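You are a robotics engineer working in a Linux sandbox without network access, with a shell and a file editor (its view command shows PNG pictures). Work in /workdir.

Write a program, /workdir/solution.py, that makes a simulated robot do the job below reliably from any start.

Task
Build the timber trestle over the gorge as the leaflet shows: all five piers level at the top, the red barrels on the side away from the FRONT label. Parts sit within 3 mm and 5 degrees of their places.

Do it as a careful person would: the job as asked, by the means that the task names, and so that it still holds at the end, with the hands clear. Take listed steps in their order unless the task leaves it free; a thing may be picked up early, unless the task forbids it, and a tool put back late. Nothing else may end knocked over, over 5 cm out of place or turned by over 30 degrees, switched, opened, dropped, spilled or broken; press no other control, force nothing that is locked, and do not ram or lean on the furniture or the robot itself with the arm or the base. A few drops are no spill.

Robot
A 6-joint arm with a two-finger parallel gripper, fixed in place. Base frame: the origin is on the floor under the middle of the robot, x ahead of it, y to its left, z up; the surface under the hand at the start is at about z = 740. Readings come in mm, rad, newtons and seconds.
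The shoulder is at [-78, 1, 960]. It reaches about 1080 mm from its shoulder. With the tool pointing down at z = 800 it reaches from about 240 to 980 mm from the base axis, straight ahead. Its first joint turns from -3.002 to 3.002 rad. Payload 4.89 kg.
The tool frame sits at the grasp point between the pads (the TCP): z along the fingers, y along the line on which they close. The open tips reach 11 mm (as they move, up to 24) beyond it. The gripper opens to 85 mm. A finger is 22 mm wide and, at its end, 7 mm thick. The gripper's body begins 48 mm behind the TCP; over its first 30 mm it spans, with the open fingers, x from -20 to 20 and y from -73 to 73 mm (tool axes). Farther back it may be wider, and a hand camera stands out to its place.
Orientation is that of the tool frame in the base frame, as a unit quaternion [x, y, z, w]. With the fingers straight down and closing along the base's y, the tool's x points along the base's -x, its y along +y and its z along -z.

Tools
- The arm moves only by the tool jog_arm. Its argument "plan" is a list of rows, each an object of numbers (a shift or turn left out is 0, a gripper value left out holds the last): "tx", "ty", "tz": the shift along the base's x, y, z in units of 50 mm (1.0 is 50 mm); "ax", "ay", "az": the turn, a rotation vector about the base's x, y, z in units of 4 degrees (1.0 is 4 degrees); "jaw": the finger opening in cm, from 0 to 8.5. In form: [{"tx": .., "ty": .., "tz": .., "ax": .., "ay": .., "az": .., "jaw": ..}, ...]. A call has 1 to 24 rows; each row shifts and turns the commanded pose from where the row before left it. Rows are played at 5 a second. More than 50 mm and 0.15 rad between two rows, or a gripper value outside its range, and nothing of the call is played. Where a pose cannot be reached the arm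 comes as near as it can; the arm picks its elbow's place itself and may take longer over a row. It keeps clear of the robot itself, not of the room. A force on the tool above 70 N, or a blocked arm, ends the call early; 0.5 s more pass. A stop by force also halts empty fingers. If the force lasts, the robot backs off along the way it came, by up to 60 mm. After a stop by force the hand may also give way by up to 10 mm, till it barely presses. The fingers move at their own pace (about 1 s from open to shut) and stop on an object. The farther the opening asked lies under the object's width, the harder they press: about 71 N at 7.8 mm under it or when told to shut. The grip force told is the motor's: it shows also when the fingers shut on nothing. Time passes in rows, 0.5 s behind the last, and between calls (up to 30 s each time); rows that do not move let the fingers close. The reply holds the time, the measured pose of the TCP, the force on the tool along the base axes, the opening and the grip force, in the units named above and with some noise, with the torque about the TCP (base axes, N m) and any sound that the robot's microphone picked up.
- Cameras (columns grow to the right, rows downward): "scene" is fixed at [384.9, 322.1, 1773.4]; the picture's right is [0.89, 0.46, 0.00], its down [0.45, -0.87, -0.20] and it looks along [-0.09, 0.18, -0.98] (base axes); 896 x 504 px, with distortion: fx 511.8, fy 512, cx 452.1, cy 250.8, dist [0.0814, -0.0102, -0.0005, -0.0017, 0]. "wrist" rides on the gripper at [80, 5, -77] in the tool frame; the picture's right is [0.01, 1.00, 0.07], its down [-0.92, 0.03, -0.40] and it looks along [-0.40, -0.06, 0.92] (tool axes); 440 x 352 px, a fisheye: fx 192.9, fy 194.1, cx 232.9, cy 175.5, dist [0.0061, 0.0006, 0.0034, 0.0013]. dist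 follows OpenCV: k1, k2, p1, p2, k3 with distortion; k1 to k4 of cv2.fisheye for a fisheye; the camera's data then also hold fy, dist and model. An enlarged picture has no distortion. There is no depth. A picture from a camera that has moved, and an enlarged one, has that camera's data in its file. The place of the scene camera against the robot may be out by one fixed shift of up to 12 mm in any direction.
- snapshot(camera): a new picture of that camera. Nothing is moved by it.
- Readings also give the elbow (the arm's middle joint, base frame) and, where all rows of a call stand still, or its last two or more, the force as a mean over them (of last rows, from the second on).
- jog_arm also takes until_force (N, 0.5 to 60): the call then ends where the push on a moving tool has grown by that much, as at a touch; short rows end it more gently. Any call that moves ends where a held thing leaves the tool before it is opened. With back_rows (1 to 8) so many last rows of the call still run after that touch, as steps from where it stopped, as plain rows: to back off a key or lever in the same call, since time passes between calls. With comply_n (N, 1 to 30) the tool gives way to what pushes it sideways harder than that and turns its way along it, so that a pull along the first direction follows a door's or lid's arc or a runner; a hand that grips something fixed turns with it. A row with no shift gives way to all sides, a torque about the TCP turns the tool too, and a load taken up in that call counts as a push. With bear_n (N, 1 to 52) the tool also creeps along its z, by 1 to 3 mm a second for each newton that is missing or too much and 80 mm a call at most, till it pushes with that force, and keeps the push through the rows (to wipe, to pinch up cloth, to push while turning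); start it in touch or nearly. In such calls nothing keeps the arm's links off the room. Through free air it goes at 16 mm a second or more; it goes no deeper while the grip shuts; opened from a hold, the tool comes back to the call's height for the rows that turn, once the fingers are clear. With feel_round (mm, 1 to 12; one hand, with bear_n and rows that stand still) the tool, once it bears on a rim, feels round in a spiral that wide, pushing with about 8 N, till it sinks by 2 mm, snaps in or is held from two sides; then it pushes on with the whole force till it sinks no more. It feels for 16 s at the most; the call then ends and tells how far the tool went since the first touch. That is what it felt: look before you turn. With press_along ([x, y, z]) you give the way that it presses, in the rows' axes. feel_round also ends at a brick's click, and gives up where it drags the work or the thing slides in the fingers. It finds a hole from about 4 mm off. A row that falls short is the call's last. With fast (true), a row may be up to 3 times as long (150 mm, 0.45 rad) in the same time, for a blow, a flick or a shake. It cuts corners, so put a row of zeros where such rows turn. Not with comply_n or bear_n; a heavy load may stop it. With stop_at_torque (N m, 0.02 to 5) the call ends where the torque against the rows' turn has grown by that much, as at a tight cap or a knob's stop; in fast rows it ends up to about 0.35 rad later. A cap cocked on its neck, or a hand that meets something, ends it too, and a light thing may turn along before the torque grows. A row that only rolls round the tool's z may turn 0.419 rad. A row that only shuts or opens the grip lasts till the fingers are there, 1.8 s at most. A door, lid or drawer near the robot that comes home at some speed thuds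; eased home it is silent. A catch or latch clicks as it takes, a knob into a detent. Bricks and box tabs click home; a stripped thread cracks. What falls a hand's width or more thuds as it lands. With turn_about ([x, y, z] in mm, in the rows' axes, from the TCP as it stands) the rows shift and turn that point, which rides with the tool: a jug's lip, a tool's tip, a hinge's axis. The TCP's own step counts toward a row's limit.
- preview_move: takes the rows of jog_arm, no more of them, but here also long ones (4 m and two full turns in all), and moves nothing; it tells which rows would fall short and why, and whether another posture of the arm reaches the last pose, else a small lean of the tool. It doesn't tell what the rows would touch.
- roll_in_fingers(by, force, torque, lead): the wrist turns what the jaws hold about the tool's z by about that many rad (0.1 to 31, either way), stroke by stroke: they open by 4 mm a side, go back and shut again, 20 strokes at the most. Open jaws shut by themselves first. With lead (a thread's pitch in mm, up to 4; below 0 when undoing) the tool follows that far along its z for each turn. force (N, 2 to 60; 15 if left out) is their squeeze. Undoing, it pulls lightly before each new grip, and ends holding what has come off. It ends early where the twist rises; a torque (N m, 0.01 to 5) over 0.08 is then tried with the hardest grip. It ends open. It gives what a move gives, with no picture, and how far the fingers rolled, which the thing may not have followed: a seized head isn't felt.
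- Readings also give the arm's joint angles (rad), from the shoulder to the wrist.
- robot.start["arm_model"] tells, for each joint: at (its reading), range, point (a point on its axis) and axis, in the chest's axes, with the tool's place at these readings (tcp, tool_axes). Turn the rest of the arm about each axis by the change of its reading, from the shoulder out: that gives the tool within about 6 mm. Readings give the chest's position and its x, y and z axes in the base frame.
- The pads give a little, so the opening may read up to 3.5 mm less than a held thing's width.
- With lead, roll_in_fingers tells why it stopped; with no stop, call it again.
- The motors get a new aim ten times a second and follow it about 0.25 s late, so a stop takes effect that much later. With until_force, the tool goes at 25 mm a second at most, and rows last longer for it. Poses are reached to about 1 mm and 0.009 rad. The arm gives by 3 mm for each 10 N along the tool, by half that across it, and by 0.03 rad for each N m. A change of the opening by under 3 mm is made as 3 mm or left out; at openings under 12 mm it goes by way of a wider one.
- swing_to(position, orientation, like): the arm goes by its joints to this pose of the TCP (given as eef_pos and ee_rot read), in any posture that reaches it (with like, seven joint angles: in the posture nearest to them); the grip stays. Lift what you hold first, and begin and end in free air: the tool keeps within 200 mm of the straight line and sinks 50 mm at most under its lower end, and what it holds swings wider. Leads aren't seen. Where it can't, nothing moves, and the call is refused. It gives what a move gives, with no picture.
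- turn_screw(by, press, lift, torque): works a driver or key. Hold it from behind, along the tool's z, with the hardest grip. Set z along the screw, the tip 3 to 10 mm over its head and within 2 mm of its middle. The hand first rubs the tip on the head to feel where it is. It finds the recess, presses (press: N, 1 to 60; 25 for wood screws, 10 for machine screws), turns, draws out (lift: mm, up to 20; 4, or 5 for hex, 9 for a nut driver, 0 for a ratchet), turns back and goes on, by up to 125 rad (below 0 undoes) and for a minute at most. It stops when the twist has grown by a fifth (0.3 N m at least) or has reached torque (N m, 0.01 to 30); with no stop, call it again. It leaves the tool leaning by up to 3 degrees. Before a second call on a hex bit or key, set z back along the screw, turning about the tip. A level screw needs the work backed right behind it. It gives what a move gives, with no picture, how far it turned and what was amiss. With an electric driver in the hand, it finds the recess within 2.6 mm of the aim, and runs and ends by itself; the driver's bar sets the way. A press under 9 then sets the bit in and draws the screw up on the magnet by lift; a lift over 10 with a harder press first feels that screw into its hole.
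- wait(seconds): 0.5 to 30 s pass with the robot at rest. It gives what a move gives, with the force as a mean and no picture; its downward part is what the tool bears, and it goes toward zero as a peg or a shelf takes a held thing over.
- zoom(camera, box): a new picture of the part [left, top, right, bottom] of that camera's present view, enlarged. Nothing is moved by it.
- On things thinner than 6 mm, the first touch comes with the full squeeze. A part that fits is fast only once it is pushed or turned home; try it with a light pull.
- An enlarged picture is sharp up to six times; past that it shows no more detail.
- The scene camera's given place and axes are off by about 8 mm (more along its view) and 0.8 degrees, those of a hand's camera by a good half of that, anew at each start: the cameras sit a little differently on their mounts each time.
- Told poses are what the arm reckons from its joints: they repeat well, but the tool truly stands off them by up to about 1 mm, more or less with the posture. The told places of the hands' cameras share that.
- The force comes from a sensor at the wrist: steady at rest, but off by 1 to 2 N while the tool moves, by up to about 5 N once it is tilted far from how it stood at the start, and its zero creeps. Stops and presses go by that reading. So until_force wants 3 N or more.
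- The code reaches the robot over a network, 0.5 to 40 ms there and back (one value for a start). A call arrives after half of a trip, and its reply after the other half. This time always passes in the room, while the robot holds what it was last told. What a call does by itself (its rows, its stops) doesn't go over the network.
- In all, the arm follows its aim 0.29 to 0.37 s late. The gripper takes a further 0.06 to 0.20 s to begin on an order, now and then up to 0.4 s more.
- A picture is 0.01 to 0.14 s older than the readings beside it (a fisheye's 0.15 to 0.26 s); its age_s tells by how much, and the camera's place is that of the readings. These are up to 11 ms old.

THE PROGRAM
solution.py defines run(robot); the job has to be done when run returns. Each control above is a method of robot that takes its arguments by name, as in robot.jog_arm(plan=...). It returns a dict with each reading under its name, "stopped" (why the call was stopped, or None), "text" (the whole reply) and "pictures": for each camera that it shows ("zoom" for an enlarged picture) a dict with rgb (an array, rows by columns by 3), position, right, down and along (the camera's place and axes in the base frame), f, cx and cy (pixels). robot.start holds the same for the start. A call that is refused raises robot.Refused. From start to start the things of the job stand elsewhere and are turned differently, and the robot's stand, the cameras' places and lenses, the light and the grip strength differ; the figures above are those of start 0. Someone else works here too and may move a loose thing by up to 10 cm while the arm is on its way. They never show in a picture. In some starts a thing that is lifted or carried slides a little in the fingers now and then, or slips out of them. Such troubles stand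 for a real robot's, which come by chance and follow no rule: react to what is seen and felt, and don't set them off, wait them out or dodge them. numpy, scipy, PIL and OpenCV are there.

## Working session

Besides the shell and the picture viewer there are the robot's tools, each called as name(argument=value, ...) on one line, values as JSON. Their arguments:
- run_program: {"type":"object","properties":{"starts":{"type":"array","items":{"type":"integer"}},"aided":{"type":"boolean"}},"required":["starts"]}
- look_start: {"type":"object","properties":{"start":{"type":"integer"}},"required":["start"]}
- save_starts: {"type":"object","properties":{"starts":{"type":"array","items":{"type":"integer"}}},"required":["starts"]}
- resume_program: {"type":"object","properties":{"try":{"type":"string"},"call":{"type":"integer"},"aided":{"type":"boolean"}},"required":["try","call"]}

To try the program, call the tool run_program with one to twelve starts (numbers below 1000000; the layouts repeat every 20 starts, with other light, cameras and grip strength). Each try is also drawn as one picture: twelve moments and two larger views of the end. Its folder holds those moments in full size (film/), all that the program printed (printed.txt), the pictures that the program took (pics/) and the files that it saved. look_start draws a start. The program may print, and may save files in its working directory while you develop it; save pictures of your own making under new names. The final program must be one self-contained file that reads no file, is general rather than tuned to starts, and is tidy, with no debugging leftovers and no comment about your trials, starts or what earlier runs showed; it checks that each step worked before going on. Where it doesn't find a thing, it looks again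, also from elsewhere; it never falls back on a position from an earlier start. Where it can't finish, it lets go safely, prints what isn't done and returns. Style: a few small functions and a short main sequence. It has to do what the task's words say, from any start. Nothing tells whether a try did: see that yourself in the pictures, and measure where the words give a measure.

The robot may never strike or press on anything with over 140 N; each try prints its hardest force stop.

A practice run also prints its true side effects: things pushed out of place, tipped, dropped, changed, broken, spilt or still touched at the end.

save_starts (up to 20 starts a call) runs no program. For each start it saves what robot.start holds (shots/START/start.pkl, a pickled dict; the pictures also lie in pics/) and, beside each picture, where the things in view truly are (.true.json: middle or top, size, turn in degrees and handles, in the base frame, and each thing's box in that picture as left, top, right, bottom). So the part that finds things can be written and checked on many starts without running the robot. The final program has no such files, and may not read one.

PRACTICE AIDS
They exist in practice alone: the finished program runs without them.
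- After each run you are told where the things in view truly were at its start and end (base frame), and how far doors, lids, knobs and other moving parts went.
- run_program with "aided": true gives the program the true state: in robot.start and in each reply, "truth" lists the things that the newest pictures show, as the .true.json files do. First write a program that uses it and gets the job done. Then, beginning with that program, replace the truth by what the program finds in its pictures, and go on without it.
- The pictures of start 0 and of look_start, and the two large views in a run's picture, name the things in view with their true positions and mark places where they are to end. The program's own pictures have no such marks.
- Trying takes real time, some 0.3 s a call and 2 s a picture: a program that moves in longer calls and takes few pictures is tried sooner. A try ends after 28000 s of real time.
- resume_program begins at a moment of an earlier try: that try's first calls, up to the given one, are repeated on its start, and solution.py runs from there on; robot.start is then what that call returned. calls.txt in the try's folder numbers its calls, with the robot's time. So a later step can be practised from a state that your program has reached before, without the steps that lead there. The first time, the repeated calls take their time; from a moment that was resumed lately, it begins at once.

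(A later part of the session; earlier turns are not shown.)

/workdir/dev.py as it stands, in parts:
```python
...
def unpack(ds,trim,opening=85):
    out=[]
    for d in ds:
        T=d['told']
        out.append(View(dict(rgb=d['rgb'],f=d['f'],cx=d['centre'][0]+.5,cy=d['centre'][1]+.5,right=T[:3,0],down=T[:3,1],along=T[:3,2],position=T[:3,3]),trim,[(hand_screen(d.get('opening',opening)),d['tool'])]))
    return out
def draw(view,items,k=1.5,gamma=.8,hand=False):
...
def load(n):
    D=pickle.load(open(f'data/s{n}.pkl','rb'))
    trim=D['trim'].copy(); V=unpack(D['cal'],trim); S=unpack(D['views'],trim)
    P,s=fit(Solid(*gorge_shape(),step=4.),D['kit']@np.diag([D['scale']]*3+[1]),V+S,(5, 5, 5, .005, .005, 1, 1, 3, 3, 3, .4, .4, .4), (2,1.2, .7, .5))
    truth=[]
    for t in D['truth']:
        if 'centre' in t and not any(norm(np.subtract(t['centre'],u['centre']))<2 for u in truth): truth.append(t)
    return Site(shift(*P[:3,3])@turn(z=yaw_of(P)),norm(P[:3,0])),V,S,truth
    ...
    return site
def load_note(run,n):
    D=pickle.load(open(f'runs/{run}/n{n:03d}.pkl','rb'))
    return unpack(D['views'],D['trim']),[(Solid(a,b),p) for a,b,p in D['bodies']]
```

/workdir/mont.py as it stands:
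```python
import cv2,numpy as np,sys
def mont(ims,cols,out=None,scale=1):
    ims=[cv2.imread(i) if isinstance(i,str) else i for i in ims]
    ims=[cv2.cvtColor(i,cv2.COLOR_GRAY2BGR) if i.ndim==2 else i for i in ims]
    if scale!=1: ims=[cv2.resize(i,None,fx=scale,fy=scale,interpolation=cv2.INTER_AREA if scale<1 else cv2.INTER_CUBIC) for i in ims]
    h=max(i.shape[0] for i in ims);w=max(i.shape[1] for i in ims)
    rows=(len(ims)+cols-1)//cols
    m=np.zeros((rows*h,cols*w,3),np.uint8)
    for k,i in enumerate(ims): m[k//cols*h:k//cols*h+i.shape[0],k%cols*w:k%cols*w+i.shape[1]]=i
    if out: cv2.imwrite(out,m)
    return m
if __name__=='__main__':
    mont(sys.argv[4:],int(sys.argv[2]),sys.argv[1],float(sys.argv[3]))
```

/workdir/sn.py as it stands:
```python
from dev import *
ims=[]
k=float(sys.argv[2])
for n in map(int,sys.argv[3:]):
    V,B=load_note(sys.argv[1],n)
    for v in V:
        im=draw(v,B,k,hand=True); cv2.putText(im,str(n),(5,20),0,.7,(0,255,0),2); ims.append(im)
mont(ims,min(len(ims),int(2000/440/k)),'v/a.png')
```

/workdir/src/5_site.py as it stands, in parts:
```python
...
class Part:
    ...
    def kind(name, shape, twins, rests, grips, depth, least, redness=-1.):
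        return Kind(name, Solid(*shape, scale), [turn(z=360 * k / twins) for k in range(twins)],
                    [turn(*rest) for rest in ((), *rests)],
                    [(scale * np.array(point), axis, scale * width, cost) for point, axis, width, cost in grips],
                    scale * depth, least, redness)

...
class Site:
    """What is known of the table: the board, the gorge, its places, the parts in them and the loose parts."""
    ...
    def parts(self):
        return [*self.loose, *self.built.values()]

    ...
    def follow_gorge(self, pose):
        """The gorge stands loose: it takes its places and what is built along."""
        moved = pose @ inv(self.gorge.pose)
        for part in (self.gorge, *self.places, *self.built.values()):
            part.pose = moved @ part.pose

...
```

run_program(starts=[0,21,24,27,32,39])

```text
start 0: the program ran to its end; ended at 570 s after 461 calls; force stops 0; side effects: none; picture: runs/013_start0/film.png
truly, at the start (base frame, mm): shortest timber pier middle [480.0, 726.0, 770.0], turned -169.0 degrees; medium timber pier middle [-89.0, 619.0, 784.0], turned 11.0 degrees; tallest timber pier middle [-32.0, 624.0, 793.0], turned -169.0 degrees; tall timber pier middle [423.0, 721.0, 789.0], turned 11.0 degrees; short timber pier middle [-144.0, 601.0, 775.0], turned -169.0 degrees; stone abutment middle [70.0, 413.0, 768.0], turned -11.0 degrees; long stringer middle [219.0, 587.0, 754.0], turned -173.0 degrees; track deck middle [-55.0, 502.0, 755.0], turned 180.0 degrees; red water barrel middle [-67.0, 453.0, 758.0], turned -132.0 degrees; stone abutment middle [574.0, 558.0, 772.0], turned 150.0 degrees; long stringer middle [224.0, 532.0, 754.0], turned -169.0 degrees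; track deck middle [254.0, 483.0, 755.0], turned 10.0 degrees; red water barrel middle [499.0, 586.0, 758.0], turned -139.0 degrees; plaster gorge middle [196.0, 669.0, 783.0], turned 11.0 degrees; trestle kit board middle [207.0, 614.0, 748.0], turned 11.0 degrees
truly, at the end (base frame, mm): shortest timber pier middle [498.0, 736.0, 758.0], turned 8.0 degrees; medium timber pier middle [141.0, 666.0, 816.0], turned 9.0 degrees; tallest timber pier middle [194.0, 669.0, 802.0], turned -171.0 degrees; tall timber pier middle [246.0, 683.0, 810.0], turned 9.0 degrees; short timber pier middle [-144.0, 601.0, 775.0], turned -169.0 degrees; stone abutment middle [37.0, 642.0, 834.0], turned -171.0 degrees; long stringer middle [219.0, 587.0, 754.0], turned -173.0 degrees; track deck middle [-55.0, 503.0, 755.0], turned 180.0 degrees; red water barrel middle [-67.0, 453.0, 758.0], turned -132.0 degrees; stone abutment middle [352.0, 694.0, 834.0], turned 9.0 degrees; long stringer middle [224.0, 532.0, 754.0], turned -169.0 degrees; track deck middle [254.0, 483.0, 755.0], turned 10.0 degrees; red water barrel middle [499.0, 586.0, 758.0], turned -139.0 degrees; plaster gorge middle [194.0, 668.0, 783.0], turned 9.0 degrees; trestle kit board middle [207.0, 614.0, 748.0], turned 11.0 degrees


























































































































































































































































































































































































































































































































































































































































































































































































































































































































































































































































































































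


































































































































































































































































































































































































































































































































































































































































































































































































































































































































































































































































































































































































































 BUILT 5 [('shortest pier', 'it does not go into its seat', 299), ('shortest pier', 'the hand cannot get at it', 331), ('shortest pier', 'the hand cannot get at it', 363), ('shortest pier', 'the hand cannot get at it', 395)] t 746

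start 21: the program ran to its end; ended at 551 s after 475 calls; force stops 0; side effects: none; picture: runs/013_start21/film.png
truly, at the start (base frame, mm): shortest timber pier middle [650.0, 634.0, 763.0], turned 170.0 degrees; medium timber pier middle [60.0, 748.0, 778.0], turned -10.0 degrees; tallest timber pier middle [117.0, 731.0, 787.0], turned 170.0 degrees; tall timber pier middle [593.0, 651.0, 784.0], turned -10.0 degrees; short timber pier middle [0.0, 752.0, 769.0], turned 170.0 degrees; stone abutment middle [-56.0, 845.0, 745.0], turned 172.0 degrees; long stringer middle [135.0, 488.0, 739.0], turned 170.0 degrees; track deck middle [33.0, 644.0, 748.0], turned 155.0 degrees; red water barrel middle [17.0, 571.0, 751.0], turned 105.0 degrees; stone abutment middle [613.0, 428.0, 765.0], turned -109.0 degrees; long stringer middle [325.0, 553.0, 747.0], turned -11.0 degrees; track deck middle [623.0, 541.0, 748.0], turned 18.0 degrees; red water barrel middle [604.0, 483.0, 751.0], turned 147.0 degrees
truly, at the end (base frame, mm): shortest timber pier middle [246.0, 708.0, 821.0], turned 170.0 degrees; medium timber pier middle [302.0, 705.0, 811.0], turned -10.0 degrees; tallest timber pier middle [354.0, 688.0, 797.0], turned 170.0 degrees; tall timber pier middle [410.0, 684.0, 806.0], turned -10.0 degrees; short timber pier middle [463.0, 669.0, 815.0], turned 170.0 degrees; stone abutment middle [191.0, 718.0, 830.0], turned 170.0 degrees; long stringer middle [352.0, 672.0, 844.0], turned 170.0 degrees; track deck middle [269.0, 703.0, 852.0], turned -10.0 degrees; red water barrel middle [309.0, 743.0, 850.0], turned 112.0 degrees; stone abutment middle [518.0, 659.0, 830.0], turned -10.0 degrees; long stringer middle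 [358.0, 704.0, 844.0], turned -10.0 degrees; track deck middle [440.0, 673.0, 852.0], turned -10.0 degrees; red water barrel middle [417.0, 724.0, 850.0], turned 153.0 degrees















































































































































































































































































































































































































































































































































































































































































































































































































































































































































































































































































































































































































































































































































































































































































































































































































































































































































































































































































































































































































































































































































































































































































































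

































































































































































































































































 BUILT 13 [] t 556

start 24: the program ran to its end; ended at 576 s after 463 calls; force stops 0; side effects: none; picture: runs/013_start24/film.png
truly, at the start (base frame, mm): shortest timber pier middle [666.0, 599.0, 775.0], turned 173.0 degrees; medium timber pier middle [93.0, 677.0, 789.0], turned -7.0 degrees; tallest timber pier middle [148.0, 663.0, 798.0], turned 173.0 degrees; tall timber pier middle [610.0, 612.0, 795.0], turned -7.0 degrees; short timber pier middle [36.0, 677.0, 781.0], turned 173.0 degrees; stone abutment middle [44.0, 477.0, 777.0], turned -94.0 degrees; long stringer middle [458.0, 538.0, 760.0], turned 0.0 degrees; track deck middle [97.0, 559.0, 761.0], turned -27.0 degrees; red water barrel middle [46.0, 501.0, 763.0], turned -104.0 degrees; stone abutment middle [765.0, 497.0, 774.0], turned -135.0 degrees; long stringer middle [573.0, 395.0, 758.0], turned 2.0 degrees; track deck middle [769.0, 580.0, 759.0], turned 0.0 degrees; red water barrel middle [651.0, 461.0, 763.0], turned -134.0 degrees
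truly, at the end (base frame, mm): shortest timber pier middle [274.0, 649.0, 830.0], turned 173.0 degrees; medium timber pier middle [327.0, 648.0, 822.0], turned -7.0 degrees; tallest timber pier middle [379.0, 636.0, 808.0], turned 173.0 degrees; tall timber pier middle [432.0, 635.0, 816.0], turned -7.0 degrees; short timber pier middle [485.0, 623.0, 825.0], turned 173.0 degrees; stone abutment middle [221.0, 655.0, 840.0], turned 173.0 degrees; long stringer middle [382.0, 651.0, 853.0], turned 173.0 degrees; track deck middle [299.0, 646.0, 860.0], turned 173.0 degrees; red water barrel middle [331.0, 686.0, 859.0], turned -104.0 degrees; stone abutment middle [538.0, 616.0, 840.0], turned -7.0 degrees; long stringer middle [378.0, 621.0, 853.0], turned -7.0 degrees; track deck middle [462.0, 626.0, 860.0], turned -7.0 degrees; red water barrel middle [437.0, 674.0, 859.0], turned -130.0 degrees; trestle kit board middle [372.0, 578.0, 754.0], turned -7.0 degrees






































































































































































































































































































































































































































































































































































































































































































































































































































































































































































































































































































































































































































































































































































































































































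










































































































































































































































































































































































































































































































































































































































































































































































































































































































































































































































































































 BUILT 13 [] t 613

start 27: the program ran to its end; ended at 537 s after 443 calls; force stops 0; side effects: none; picture: runs/013_start27/film.png
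truly, at the start (base frame, mm): shortest timber pier middle [780.0, 580.0, 779.0], turned 167.0 degrees; medium timber pier middle [229.0, 711.0, 792.0], turned -13.0 degrees; tallest timber pier middle [282.0, 693.0, 801.0], turned 167.0 degrees; tall timber pier middle [727.0, 598.0, 798.0], turned -13.0 degrees; short timber pier middle [173.0, 717.0, 784.0], turned 167.0 degrees; stone abutment middle [190.0, 493.0, 778.0], turned 127.0 degrees; long stringer middle [495.0, 549.0, 764.0], turned -14.0 degrees; track deck middle [206.0, 605.0, 764.0], turned 153.0 degrees; red water barrel middle [160.0, 556.0, 767.0], turned 169.0 degrees; stone abutment middle [620.0, 440.0, 780.0], turned 65.0 degrees; long stringer middle [469.0, 504.0, 764.0], turned 174.0 degrees; track deck middle [853.0, 610.0, 764.0], turned -105.0 degrees; red water barrel middle [758.0, 406.0, 767.0], turned 161.0 degrees; trestle kit board middle [491.0, 588.0, 757.0], turned -13.0 degrees; plaster gorge middle [504.0, 642.0, 792.0], turned -13.0 degrees
truly, at the end (base frame, mm): shortest timber pier middle [403.0, 666.0, 832.0], turned 167.0 degrees; medium timber pier middle [455.0, 660.0, 824.0], turned -13.0 degrees; tallest timber pier middle [504.0, 643.0, 810.0], turned 167.0 degrees; tall timber pier middle [556.0, 637.0, 818.0], turned -13.0 degrees; short timber pier middle [605.0, 620.0, 827.0], turned 167.0 degrees; stone abutment middle [352.0, 677.0, 842.0], turned 167.0 degrees; long stringer middle [508.0, 657.0, 854.0], turned -13.0 degrees; track deck middle [425.0, 661.0, 862.0], turned -13.0 degrees; red water barrel middle [463.0, 697.0, 860.0], turned 175.0 degrees; stone abutment middle [656.0, 608.0, 842.0], turned -13.0 degrees; long stringer middle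 [500.0, 628.0, 854.0], turned 167.0 degrees; track deck middle [583.0, 625.0, 862.0], turned 167.0 degrees; red water barrel middle [564.0, 673.0, 860.0], turned 164.0 degrees















































































































































































































































































































































































































































































































































































































































































































































































































































































































































































































































































































































































































































































































































































































































































































































































































































































































































































































































































































































































































































































































































































































































































































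

































































































































































































































































 BUILT 13 [] t 576

start 32: the program ran to its end; ended at 1023 s after 844 calls; force stops 0; side effects: none; picture: runs/013_start32/film.png
truly, at the start (base frame, mm): shortest timber pier middle [644.0, 534.0, 763.0], turned 176.0 degrees; medium timber pier middle [78.0, 583.0, 777.0], turned -4.0 degrees; tallest timber pier middle [134.0, 572.0, 786.0], turned 176.0 degrees; tall timber pier middle [589.0, 543.0, 783.0], turned -4.0 degrees; short timber pier middle [22.0, 580.0, 769.0], turned 176.0 degrees; stone abutment middle [339.0, 368.0, 765.0], turned -46.0 degrees; long stringer middle [364.0, 455.0, 748.0], turned -179.0 degrees; track deck middle [83.0, 475.0, 749.0], turned 171.0 degrees; red water barrel middle [16.0, 430.0, 751.0], turned 48.0 degrees; stone abutment middle [702.0, 503.0, 765.0], turned -132.0 degrees; long stringer middle [217.0, 646.0, 748.0], turned 175.0 degrees; track deck middle [465.0, 381.0, 749.0], turned 11.0 degrees; red water barrel middle [614.0, 462.0, 751.0], turned 84.0 degrees; plaster gorge middle [361.0, 555.0, 776.0], turned -4.0 degrees; trestle kit board middle [357.0, 499.0, 742.0], turned -4.0 degrees
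truly, at the end (base frame, mm): shortest timber pier middle [257.0, 563.0, 817.0], turned 176.0 degrees; medium timber pier middle [298.0, 566.0, 810.0], turned -4.0 degrees; tallest timber pier middle [361.0, 556.0, 795.0], turned 176.0 degrees; tall timber pier middle [413.0, 557.0, 803.0], turned -4.0 degrees; short timber pier middle [465.0, 548.0, 812.0], turned 176.0 degrees; stone abutment middle [205.0, 567.0, 827.0], turned 176.0 degrees; long stringer middle [362.0, 570.0, 840.0], turned 176.0 degrees; track deck middle [281.0, 561.0, 848.0], turned -4.0 degrees; red water barrel middle [291.0, 698.0, 741.0], turned 163.0 degrees; stone abutment middle [517.0, 544.0, 827.0], turned -4.0 degrees; long stringer middle [361.0, 540.0, 840.0], turned 176.0 degrees; track deck middle [442.0, 549.0, 847.0], turned -4.0 degrees; red water barrel middle [505.0, 647.0, 741.0], turned 156.0 degrees; plaster gorge middle [361.0, 555.0, 776.0], turned -4.0 degrees; trestle kit board middle [357.0, 499.0, 742.0], turned -4.0 degrees







































































































































































































































































































































































































































































































































































































































































































































































































































































































































































































































































































































































































































































































































































































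






















































































































































































































































































































































































































































































































































































































































































































































































































































 BUILT 11 [('abutment', 'it was not found', 115), ('abutment', 'it was not found', 147), ('medium pier', 'it does not go into its seat', 276), ('stringer', 'it was not found', 444), ('barrel', 'it could not be measured', 623), ('barrel', 'it does not go into its seat', 713), ('barrel', 'it is not where it was', 778)] t 1144

start 39: the program ran to its end; ended at 542 s after 473 calls; force stops 0; side effects: none; picture: runs/013_start39/film.png
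truly, at the start (base frame, mm): shortest timber pier middle [317.0, 800.0, 762.0], turned -165.0 degrees; medium timber pier middle [-244.0, 661.0, 776.0], turned 15.0 degrees; tallest timber pier middle [-187.0, 669.0, 785.0], turned -165.0 degrees; tall timber pier middle [260.0, 791.0, 782.0], turned 15.0 degrees; short timber pier middle [-311.0, 639.0, 768.0], turned -167.0 degrees; stone abutment middle [-344.0, 572.0, 756.0], turned -23.0 degrees; long stringer middle [66.0, 627.0, 747.0], turned -168.0 degrees; track deck middle [-205.0, 572.0, 748.0], turned 6.0 degrees; red water barrel middle [-234.0, 498.0, 750.0], turned 57.0 degrees; stone abutment middle [195.0, 577.0, 764.0], turned -78.0 degrees; long stringer middle [57.0, 591.0, 747.0], turned -166.0 degrees; track deck middle [345.0, 708.0, 748.0], turned 28.0 degrees; red water barrel middle [348.0, 644.0, 750.0], turned 57.0 degrees
truly, at the end (base frame, mm): shortest timber pier middle [-65.0, 701.0, 817.0], turned -166.0 degrees; medium timber pier middle [-16.0, 721.0, 809.0], turned 15.0 degrees; tallest timber pier middle [37.0, 728.0, 795.0], turned -166.0 degrees; tall timber pier middle [87.0, 747.0, 803.0], turned 14.0 degrees; short timber pier middle [140.0, 754.0, 812.0], turned -165.0 degrees; stone abutment middle [-117.0, 688.0, 827.0], turned -165.0 degrees; long stringer middle [33.0, 743.0, 840.0], turned -165.0 degrees; track deck middle [-43.0, 707.0, 847.0], turned -165.0 degrees; red water barrel middle [-26.0, 758.0, 846.0], turned 60.0 degrees; stone abutment middle [191.0, 768.0, 827.0], turned 14.0 degrees; long stringer middle [41.0, 713.0, 840.0], turned -165.0 degrees; track deck middle [117.0, 749.0, 847.0], turned 14.0 degrees; red water barrel middle [77.0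, 784.0, 846.0], turned 61.0 degrees; trestle kit board middle [51.0, 672.0, 741.0], turned 15.0 degrees























































































































































































































































































































































































































































































































































































































































































































































































































































































































































































































































































































































































































































































































































































































































































































































































































































































































































































































































































































































































































































































































































































































































































































































































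

























































































































































































 BUILT 13 [] t 579
```

```bash
cd /workdir; grep -E "held|down|miss|call|!!" runs/013_start0/printed.txt | cut -c1-150 | head -75
```

```text
missing [] [('tallest pier', [-233.0, 0.0, 44.0], 1, 0.51), ('tall pier', [232.0, 5.0, 41.0], 0, 0.5), ('medium pier', [-290.0, 7.0, 36.0], 0, 0.47), 
tallest pier call 55 t 179
  [3] held n1 score 0.48/0.48 slid [ 0.4 -0.4 -0.3] [-0.1 -0.2 -0.1]
  hover: off [0.1 0.3]  down: off [ 0.3 -0.1  0.6] [-0.1 -0.   0.1] [-0.4, 0.0, 1.2] 10: the force on the tool changed b
  miss [0.4 0.3]
abutment call 82 t 217
  [8] held n1 score 0.74/0.74 slid [-0.4 -0.5 -1. ] [-0.5 -0.   0.1]
  hover: off [0.7 0.4]  down: off [-0.6  0.4  0.5] [-0.  -0.2 -0.3] [0.0, -0.2, 1.5] 8: the force on the tool changed by
  miss [0.9 0.2]
abutment call 108 t 247
  [13] held n1 score 0.65/0.65 slid [-0.4 -0.8 -0.2] [-0.1  0.2 -0.1]
  hover: off [0.7 0.3]  down: off [0.2 0.  0.2] [ 0.1  0.4 -0.4] [-1.6, -0.4, 7.7] 
  miss [1.  0.6]
medium pier call 133 t 273
  [18] held n2 score 0.53/0.53 slid [ 2.2 -0.6 -1.5] [0.3 0.8 0. ]
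  hover: off [0.9 0.4]  down: off [0.2 0.5 9.8] [0.1 0.  0.4] [-0.1, 0.1, 1.5] 6: the force on the tool changed by
  [20] held n2 score 0.54/0.54 slid [-0.   0.2 -0.1] [ 0.  -0.2 -0. ]
  hover: off [0.2 0.5] feel from 9.4  down: off [ 1.2 -0.8  5.7] [ 1.   0.2 -3.3] [-4.0, 7.2, 8.2] 6: the force on the tool changed by
  [22] held n2 score 0.51/0.56 slid [-7.6  0.5  1.7] [-0.7 -5.6 -0.2]
  hover: off [1.1 0.4]  down: off [ 0.1 -0.5 -0.3] [0.2 0.3 0.2] [-0.7, -3.4, 8.3] 
  miss [0.6 0.3]
tall pier call 184 t 354
  [27] held n2 score 0.57/0.57 slid [-0.1 -1.4  1.2] [ 0.7 -0.3 -0. ]
  hover: off [0.5 1. ]  down: off [0.3 0.  0.7] [ 0.1 -0.1 -0.1] [-0.4, -2.4, 8.6] 
  miss [0.7 0.3]
shortest pier call 212 t 380
  [32] held n1 score 0.50/0.55 slid [ 6.  -0.6  1.5] [ 0.4 20.8  0.6]
  hover: off [0.2 0.4]  down: off [-0.  -0.5 10. ] [0.3 0.1 0.2] [0.3, 0.2, 2.1] 6: the force on the tool changed by
  [34] held n1 score 0.51/0.51 slid [ 0.4 -0.  -0.3] [ 0.2  0.2 -0. ]
  hover: off [0.3 0.3] feel from 10.3  down: off [-1.6  4.5  9.3] [-0.4 -0.1  0.7] [-2.0, -2.0, 7.7] 5: the force on the tool changed by
  [36] held n1 score 0.49/0.49 slid [ 1.5  0.2 -1. ] [-0.1  1.2 -0. ]
  hover: off [0.3 0.2] feel from 10.6  down: off [-3.2  7.9  9.6] [-0.6  0.2 -0.6] [-5.9, -3.4, 7.9] 6: the force on the tool changed by
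  [38] held n1 score 0.48/0.48 slid [ 0.9 -0.3 -0.8] [-0.1  1.1  0.3]
  hover: off [0.4 0.2] feel from 10.7  down: off [-3.7  8.3  9.7] [-0.7  0.4 -1. ] [-6.5, -4.1, 5.8] 5: the force on the tool changed by
  !! it does not go into its seat at [-106.   -8.  127.] 7.5 71.1 None
  [40] held n1 score 0.46/0.52 slid [-13.8   0.4  -1.4] [ 0.2 -9.8  0.2]
  hover: off [0.4 0.2]  down: off [-0.5  0.1 14.8] [-0.2 -0.3  0.1] [0.2, 0.0, 0.2] 6: the force on the tool changed by
  [41] held n1 score 0.41/0.46 slid [13.4  0.5  1.7] [-0.5 11.4  0. ]
  hover: off [0.3 0.1] feel from 9.9  down: off [-3.8  6.8  8. ] [-1.2 -3.1 -0.1] [0.0, -2.2, 7.5] 7: the force on the tool changed by
  [42] held n1 score 0.53/0.53 slid [ 3.5  0.  -2.4] [-0.3  1.1 -0. ]
  hover: off [0.1 0.3] feel from 10.0  down: off [-1.2  6.5  8.3] [-2.9 -1.1 -0.5] [2.9, -2.7, 5.6] 6: the force on the tool changed by
  [43] held n1 score 0.56/0.56 slid [ 1.1  0.3 -0.8] [-0.1  0.9 -0.1]
  hover: off [0.3 0.4] feel from 10.2  down: off [-1.2  6.4  8.8] [-3.4 -0.7 -3.3] [7.2, -1.1, 6.3] 6: the force on the tool changed by
missing [] [('barrel', [280.0, -141.0, 8.0], 0, 0.8), ('barrel', [-301.0, -160.0, 9.0], 0, 0.63), ('stringer', [-1.0, -140.0, 7.0], 1, 0.62), ('string
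shortest pier call 331 t 669
missing [] [('barrel', [-301.0, -160.0, 9.0], 0, 0.84), ('barrel', [280.0, -141.0, 9.0], 0, 0.72), ('deck', [-279.0, -114.0, 7.0], 0, 0.63), ('stringe
shortest pier call 363 t 689
missing [] [('barrel', [280.0, -141.0, 9.0], 0, 0.79), ('barrel', [-301.0, -160.0, 9.0], 0, 0.78), ('deck', [-279.0, -113.0, 7.0], 0, 0.58), ('stringe
shortest pier call 395 t 708
missing [] [('barrel', [-301.0, -160.0, 9.0], 0, 0.81), ('barrel', [279.0, -141.0, 9.0], 0, 0.77), ('stringer', [-1.0, -140.0, 7.0], 1, 0.63), ('deck'
```

```bash
cd /workdir && grep -E "held|down|miss|call|!!|inspect" runs/013_start32/printed.txt | cut -c1-140 | sed -e 's/the force on the tool.*/F/' | awk '/medium pier call/,/tall pier call/; /barrel call/,/BUILT/' | head -70; grep missing runs/013_start32/printed.txt | cut -c1-30
```

```text
medium pier call 205 t 356
  [21] inspect n2 score 0.47 moved [1.4 0.4]
  [22] held n1 score 0.45/0.49 slid [ 0.5 -0.7  0.2] [ 0.2  0.4 -0.3]
  hover: off [1.1 0.5]  down: off [ 0.6 -0.3  7.5] [-0.1 -0.   0.1] [-0.3, 0.4, 0.3] 7: F
  [24] held n1 score 0.50/0.50 slid [ 1.7  0.2 -1.1] [-0.2  0.6 -0. ]
  hover: off [0.6 0.8] feel from 9.2  down: off [ 0.5 -2.   8.3] [ 1.  -0.1  0.3] [-2.7, -1.2, 7.7] 6: F
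  [26] held n1 score 0.52/0.52 slid [-0.4  0.5 -0.1] [-0.4 -0.5  0.2]
  hover: off [0.6 0.3] feel from 9.5  down: off [1.  1.  8.6] [0.4 0.7 0.9] [-5.8, 0.9, 7.2] 6: F
  [28] held n1 score 0.50/0.50 slid [-1.6  0.3  0.3] [-0.3 -1.1  0.3]
  hover: off [0.6 0.3] feel from 8.5  down: off [ 1.1 -1.7  1.8] [-0.7  0.8 -0.2] [-0.8, -0.9, 0.5] 6: F
  !! it does not go into its seat at [-53.   1. 129.] 7.5 40.1 None
  [30] held n1 score 0.56/0.56 slid [ 0.3  0.  -0.2] [-0.   0.2 -0.1]
  hover: off [1. 1.]  down: off [ 0.6 -0.8  6.7] [-0.3  0.1  0.4] [-1.0, 0.1, 0.8] 7: F
  [31] held n1 score 0.55/0.55 slid [-0.2  0.3  0.3] [ 0. -0. -0.]
  hover: off [0.5 0.6] feel from 7.2  down: off [-0.7 -0.2  1.2] [-1.7 -0.2 -0. ] [-0.3, -1.6, 2.6] 7: F
missing ['stringer'] [('barrel', [-336.0, -152.0, 8.0], 1, 0.78), ('barrel', [259.0, -73.0, 9.0], 1, 0.74), ('stringer', [10.0, -99.0, 3.0],
medium pier call 308 t 506
  [33] inspect n2 score 0.50 moved [0.9 0.4]
  [34] held n1 score 0.57/0.57 slid [ 0.5  0.  -0.6] [-0.3 -0.  -0. ]
  hover: off [0.2 0.4]  down: off [-0.1  0.1  0.1] [ 0.  -0.2 -0. ] [-0.7, 0.4, 0.8] 10: F
  [36] inspect n2 score 0.40 moved [1.4 0.4]
  miss [0.8 0.4]
tall pier call 335 t 533
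barrel call 583 t 784
  [76] inspect n2 score 0.80 moved [0.4 0.4]
  [77] held n1 score 0.79/0.79 slid [ 0.4 -0.1 -0.4] [-0.   0.2 -0. ]
  hover: off [0.3 0.4]  down: off [-0.2 -0.  -0.2] [0.2 0.1 0. ] [-0.9, -1.8, 9.2] 
  [79] inspect n2 score 0.76 moved [5.3 3.4]
  miss [5.2 3.4]
barrel call 608 t 815
  [81] inspect n2 score 0.75 moved [0.3 4.7]
  [82] inspect n2 score 0.76 moved [0.2 4.3]
  [83] inspect n2 score 0.80 moved [0.3 4.4]
missing ['barrel'] [('barrel', [-335.0, -151.0, 9.0], 1, 0.75)]
barrel call 655 t 844
  [85] inspect n2 score 0.79 moved [1.3 0.7]
  [86] held n1 score 0.81/0.81 slid [ 1.2 -0.1 -0.2] [-0.   0.5 -0. ]
  hover: off [0.6 1.4]  down: off [ 1.3  0.9 17.4] [0.4 0.1 0.2] [-0.7, -0.3, 2.3] 5: F
  [88] held n1 score 0.76/0.76 slid [-0.  -0.1 -0. ] [-0.3  0.5  0. ]
  hover: off [0.8 0.8] feel from 17.3  down: off [-0.1 -0.1 16.9] [-0.2  0.4 -0.2] [-0.1, -0.9, 8.9] 5: F
  [90] held n1 score 0.80/0.80 slid [-0.1 -0.  -0.6] [-0.3 -0.   0. ]
  hover: off [1.  1.3] feel from 17.2  down: off [ 0.1 -1.  17. ] [ 0.3  0.3 -1.1] [0.1, 1.0, 8.2] 5: F
  [92] held n1 score 0.66/0.69 slid [-3.7 -0.   3.3] [-0.4 -1.4 -0. ]
  hover: off [0.4 0.8] feel from 14.2  down: off [ 2.   0.5 13.6] [ 0.4 -0.4 -0.5] [-0.4, 0.6, 8.5] 5: F
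  !! it does not go into its seat at [-53.  40. 142.] 13.3 22.5 None
  [94] held n1 score 0.70/0.70 slid [ 0.8  0.2 -0.8] [-0.3 -1.1 -0. ]
  hover: off [0.7 0.1]  down: off [ 0.8  0.1 -2.5] [0.2 0.1 0.2] [-0.5, -2.1, 5.1] 
missing ['barrel'] [('barrel', [-327.0, -154.0, 9.0], 0, 0.8)]
barrel call 745 t 1057
  [96] inspect n2 score 0.83 moved [1.4 0.4]
  [97] held n1 score 0.81/0.81 slid [ 0.3 -0.  -1.1] [ 0.1 -0.2 -0. ]
  hover: off [0.3 1. ]  down: off [-0.2  0.9 13.8] [ 0.1  0.3 -0. ] [0.2, -0.3, 0.4] 6: F
  [99] held n1 score 0.58/0.63 slid [-3.1 -0.3  2.2] [-0.4 -1.7 -0. ]
  hover: off [0.  0.6]  down: off [-0.3  0.3 -4. ] [ 0.2 -0.1 -0. ] [0.1, -0.1, 1.2] 
  [101] inspect n2 score 0.09 moved [7.8 1.3]
missing ['barrel'] []
missing ['abutment'] [('tall p
missing ['abutment'] [('barrel
missing [] [('barrel', [-335.0
missing ['stringer'] [('barrel
missing [] [('barrel', [-335.0
missing ['barrel'] [('barrel',
missing ['barrel'] [('barrel',
missing ['barrel'] []
```

```bash
cd /workdir && python3 - <<'E'
s=open('dev.py').read()
s=s[:s.index('def load_note')]+'''SITES={}
def load_note(run,n):
    D=pickle.load(open(f'runs/{run}/n{n:03d}.pkl','rb')); st=D['state']
    if run not in SITES: SITES[run]=Site(st['kit'],st['scale'])
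    site=SITES[run]; site.built={}; site.follow_gorge(st['gorge'])
    K={p.kind.name:p.kind for p in (*site.places,site.gorge)}
    site.loose=[Part(K[nm],p) for nm,p in st['loose']]
    site.built={site.places[i]:Part(site.places[i].kind,p) for i,p in st['built']}
    part=None
    if D['kind']:
        c=[p for p in (site.gorge,*site.parts()) if p.kind.name==D['kind']]
        part=min(c,key=lambda p:norm((p.pose-D['seen'])[:3,3])) if c else Part(K[D['kind']],D['seen'])
        if part is not site.gorge: part.pose=D['before']
    return unpack(D['views'],D['trim']),site,part,D
def notes(run,tag):
    import re
    return [int(m) for m in re.findall(r'\\[(\\d+)\\] '+tag,open(f'runs/{run}/printed.txt').read())]
def stations_of(V,D):
    it=iter(V); return [[next(it) for _ in range(k)] for k in D['sizes']]
'''
open('dev.py','w').write(s)
open('sn.py','w').write('''from dev import *
ims=[]
k=float(sys.argv[1]); run=None
for a in sys.argv[2:]:
    if '_' in a: run=a; continue
    V,site,part,D=load_note(run,int(a))
    for v in V:
        B=[(part.kind.solid,D['seen'])] if part else [p.body for p in site.parts()]
        im=draw(v,B,k); cv2.putText(im,a,(5,20),0,.7,(0,255,0),2); ims.append(im)
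mont(ims,min(len(ims),int(2000/440/k)),'v/a.png')
''')
E
export OMP_NUM_THREADS=1 OPENBLAS_NUM_THREADS=1; python3 sn.py 1.5 013_start0 18 32 013_start32 22 24 26
```

```text
(no output)
```

View /workdir/v/a.png

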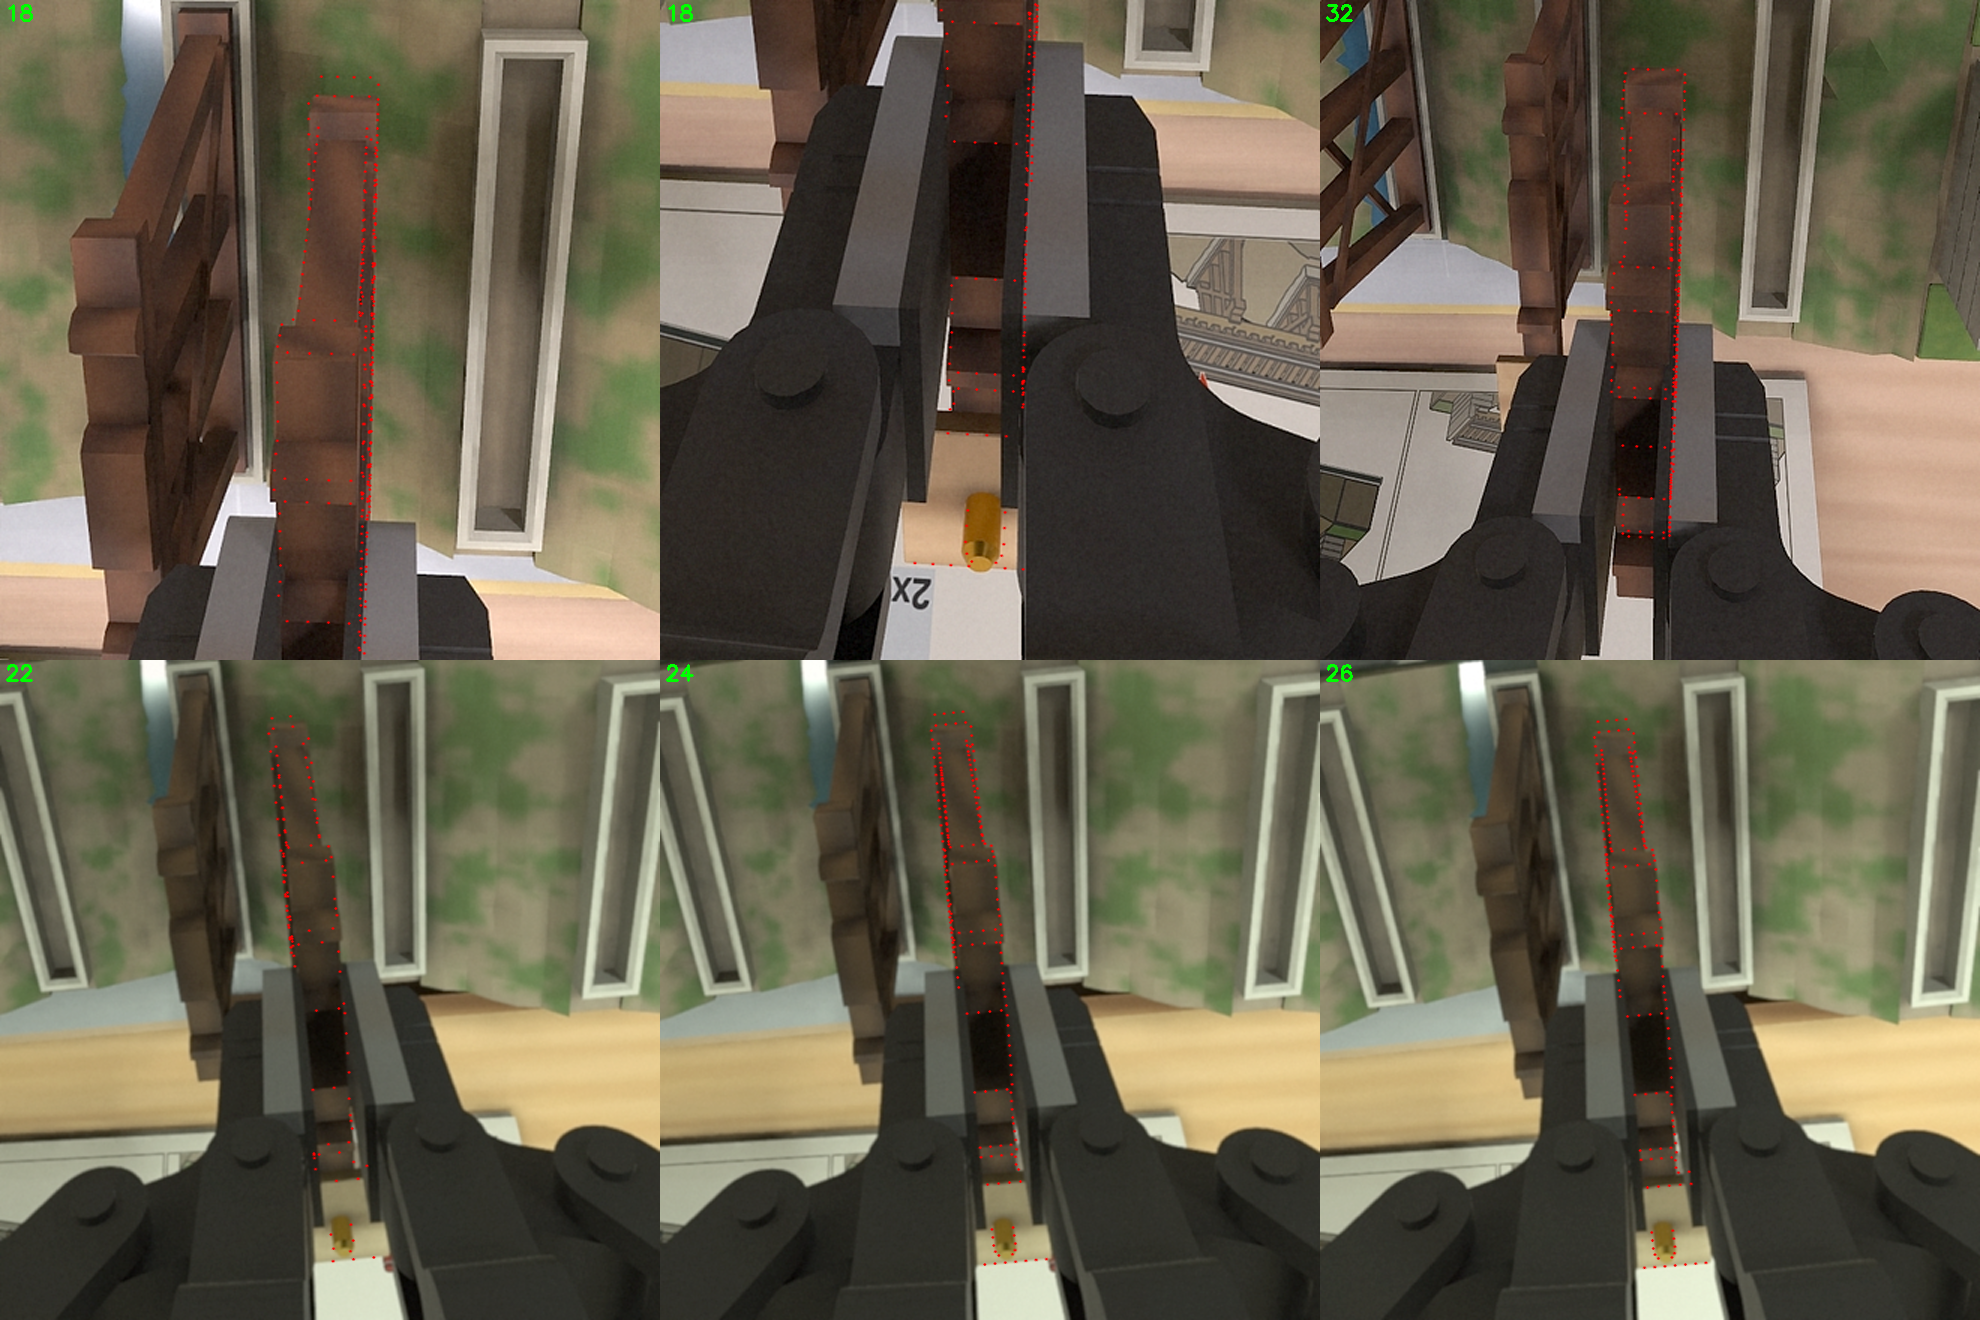

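```bash
cd /workdir && export OMP_NUM_THREADS=1 OPENBLAS_NUM_THREADS=1; python3 sn.py 1.1 013_start32 36 77 78 79 87 86; grep -h "held" runs/013_start2[147]/printed.txt runs/013_start39/printed.txt | cut -c8-100 | paste - - | column -t -s$'\t'
```

```text
bash: column: command not found
```

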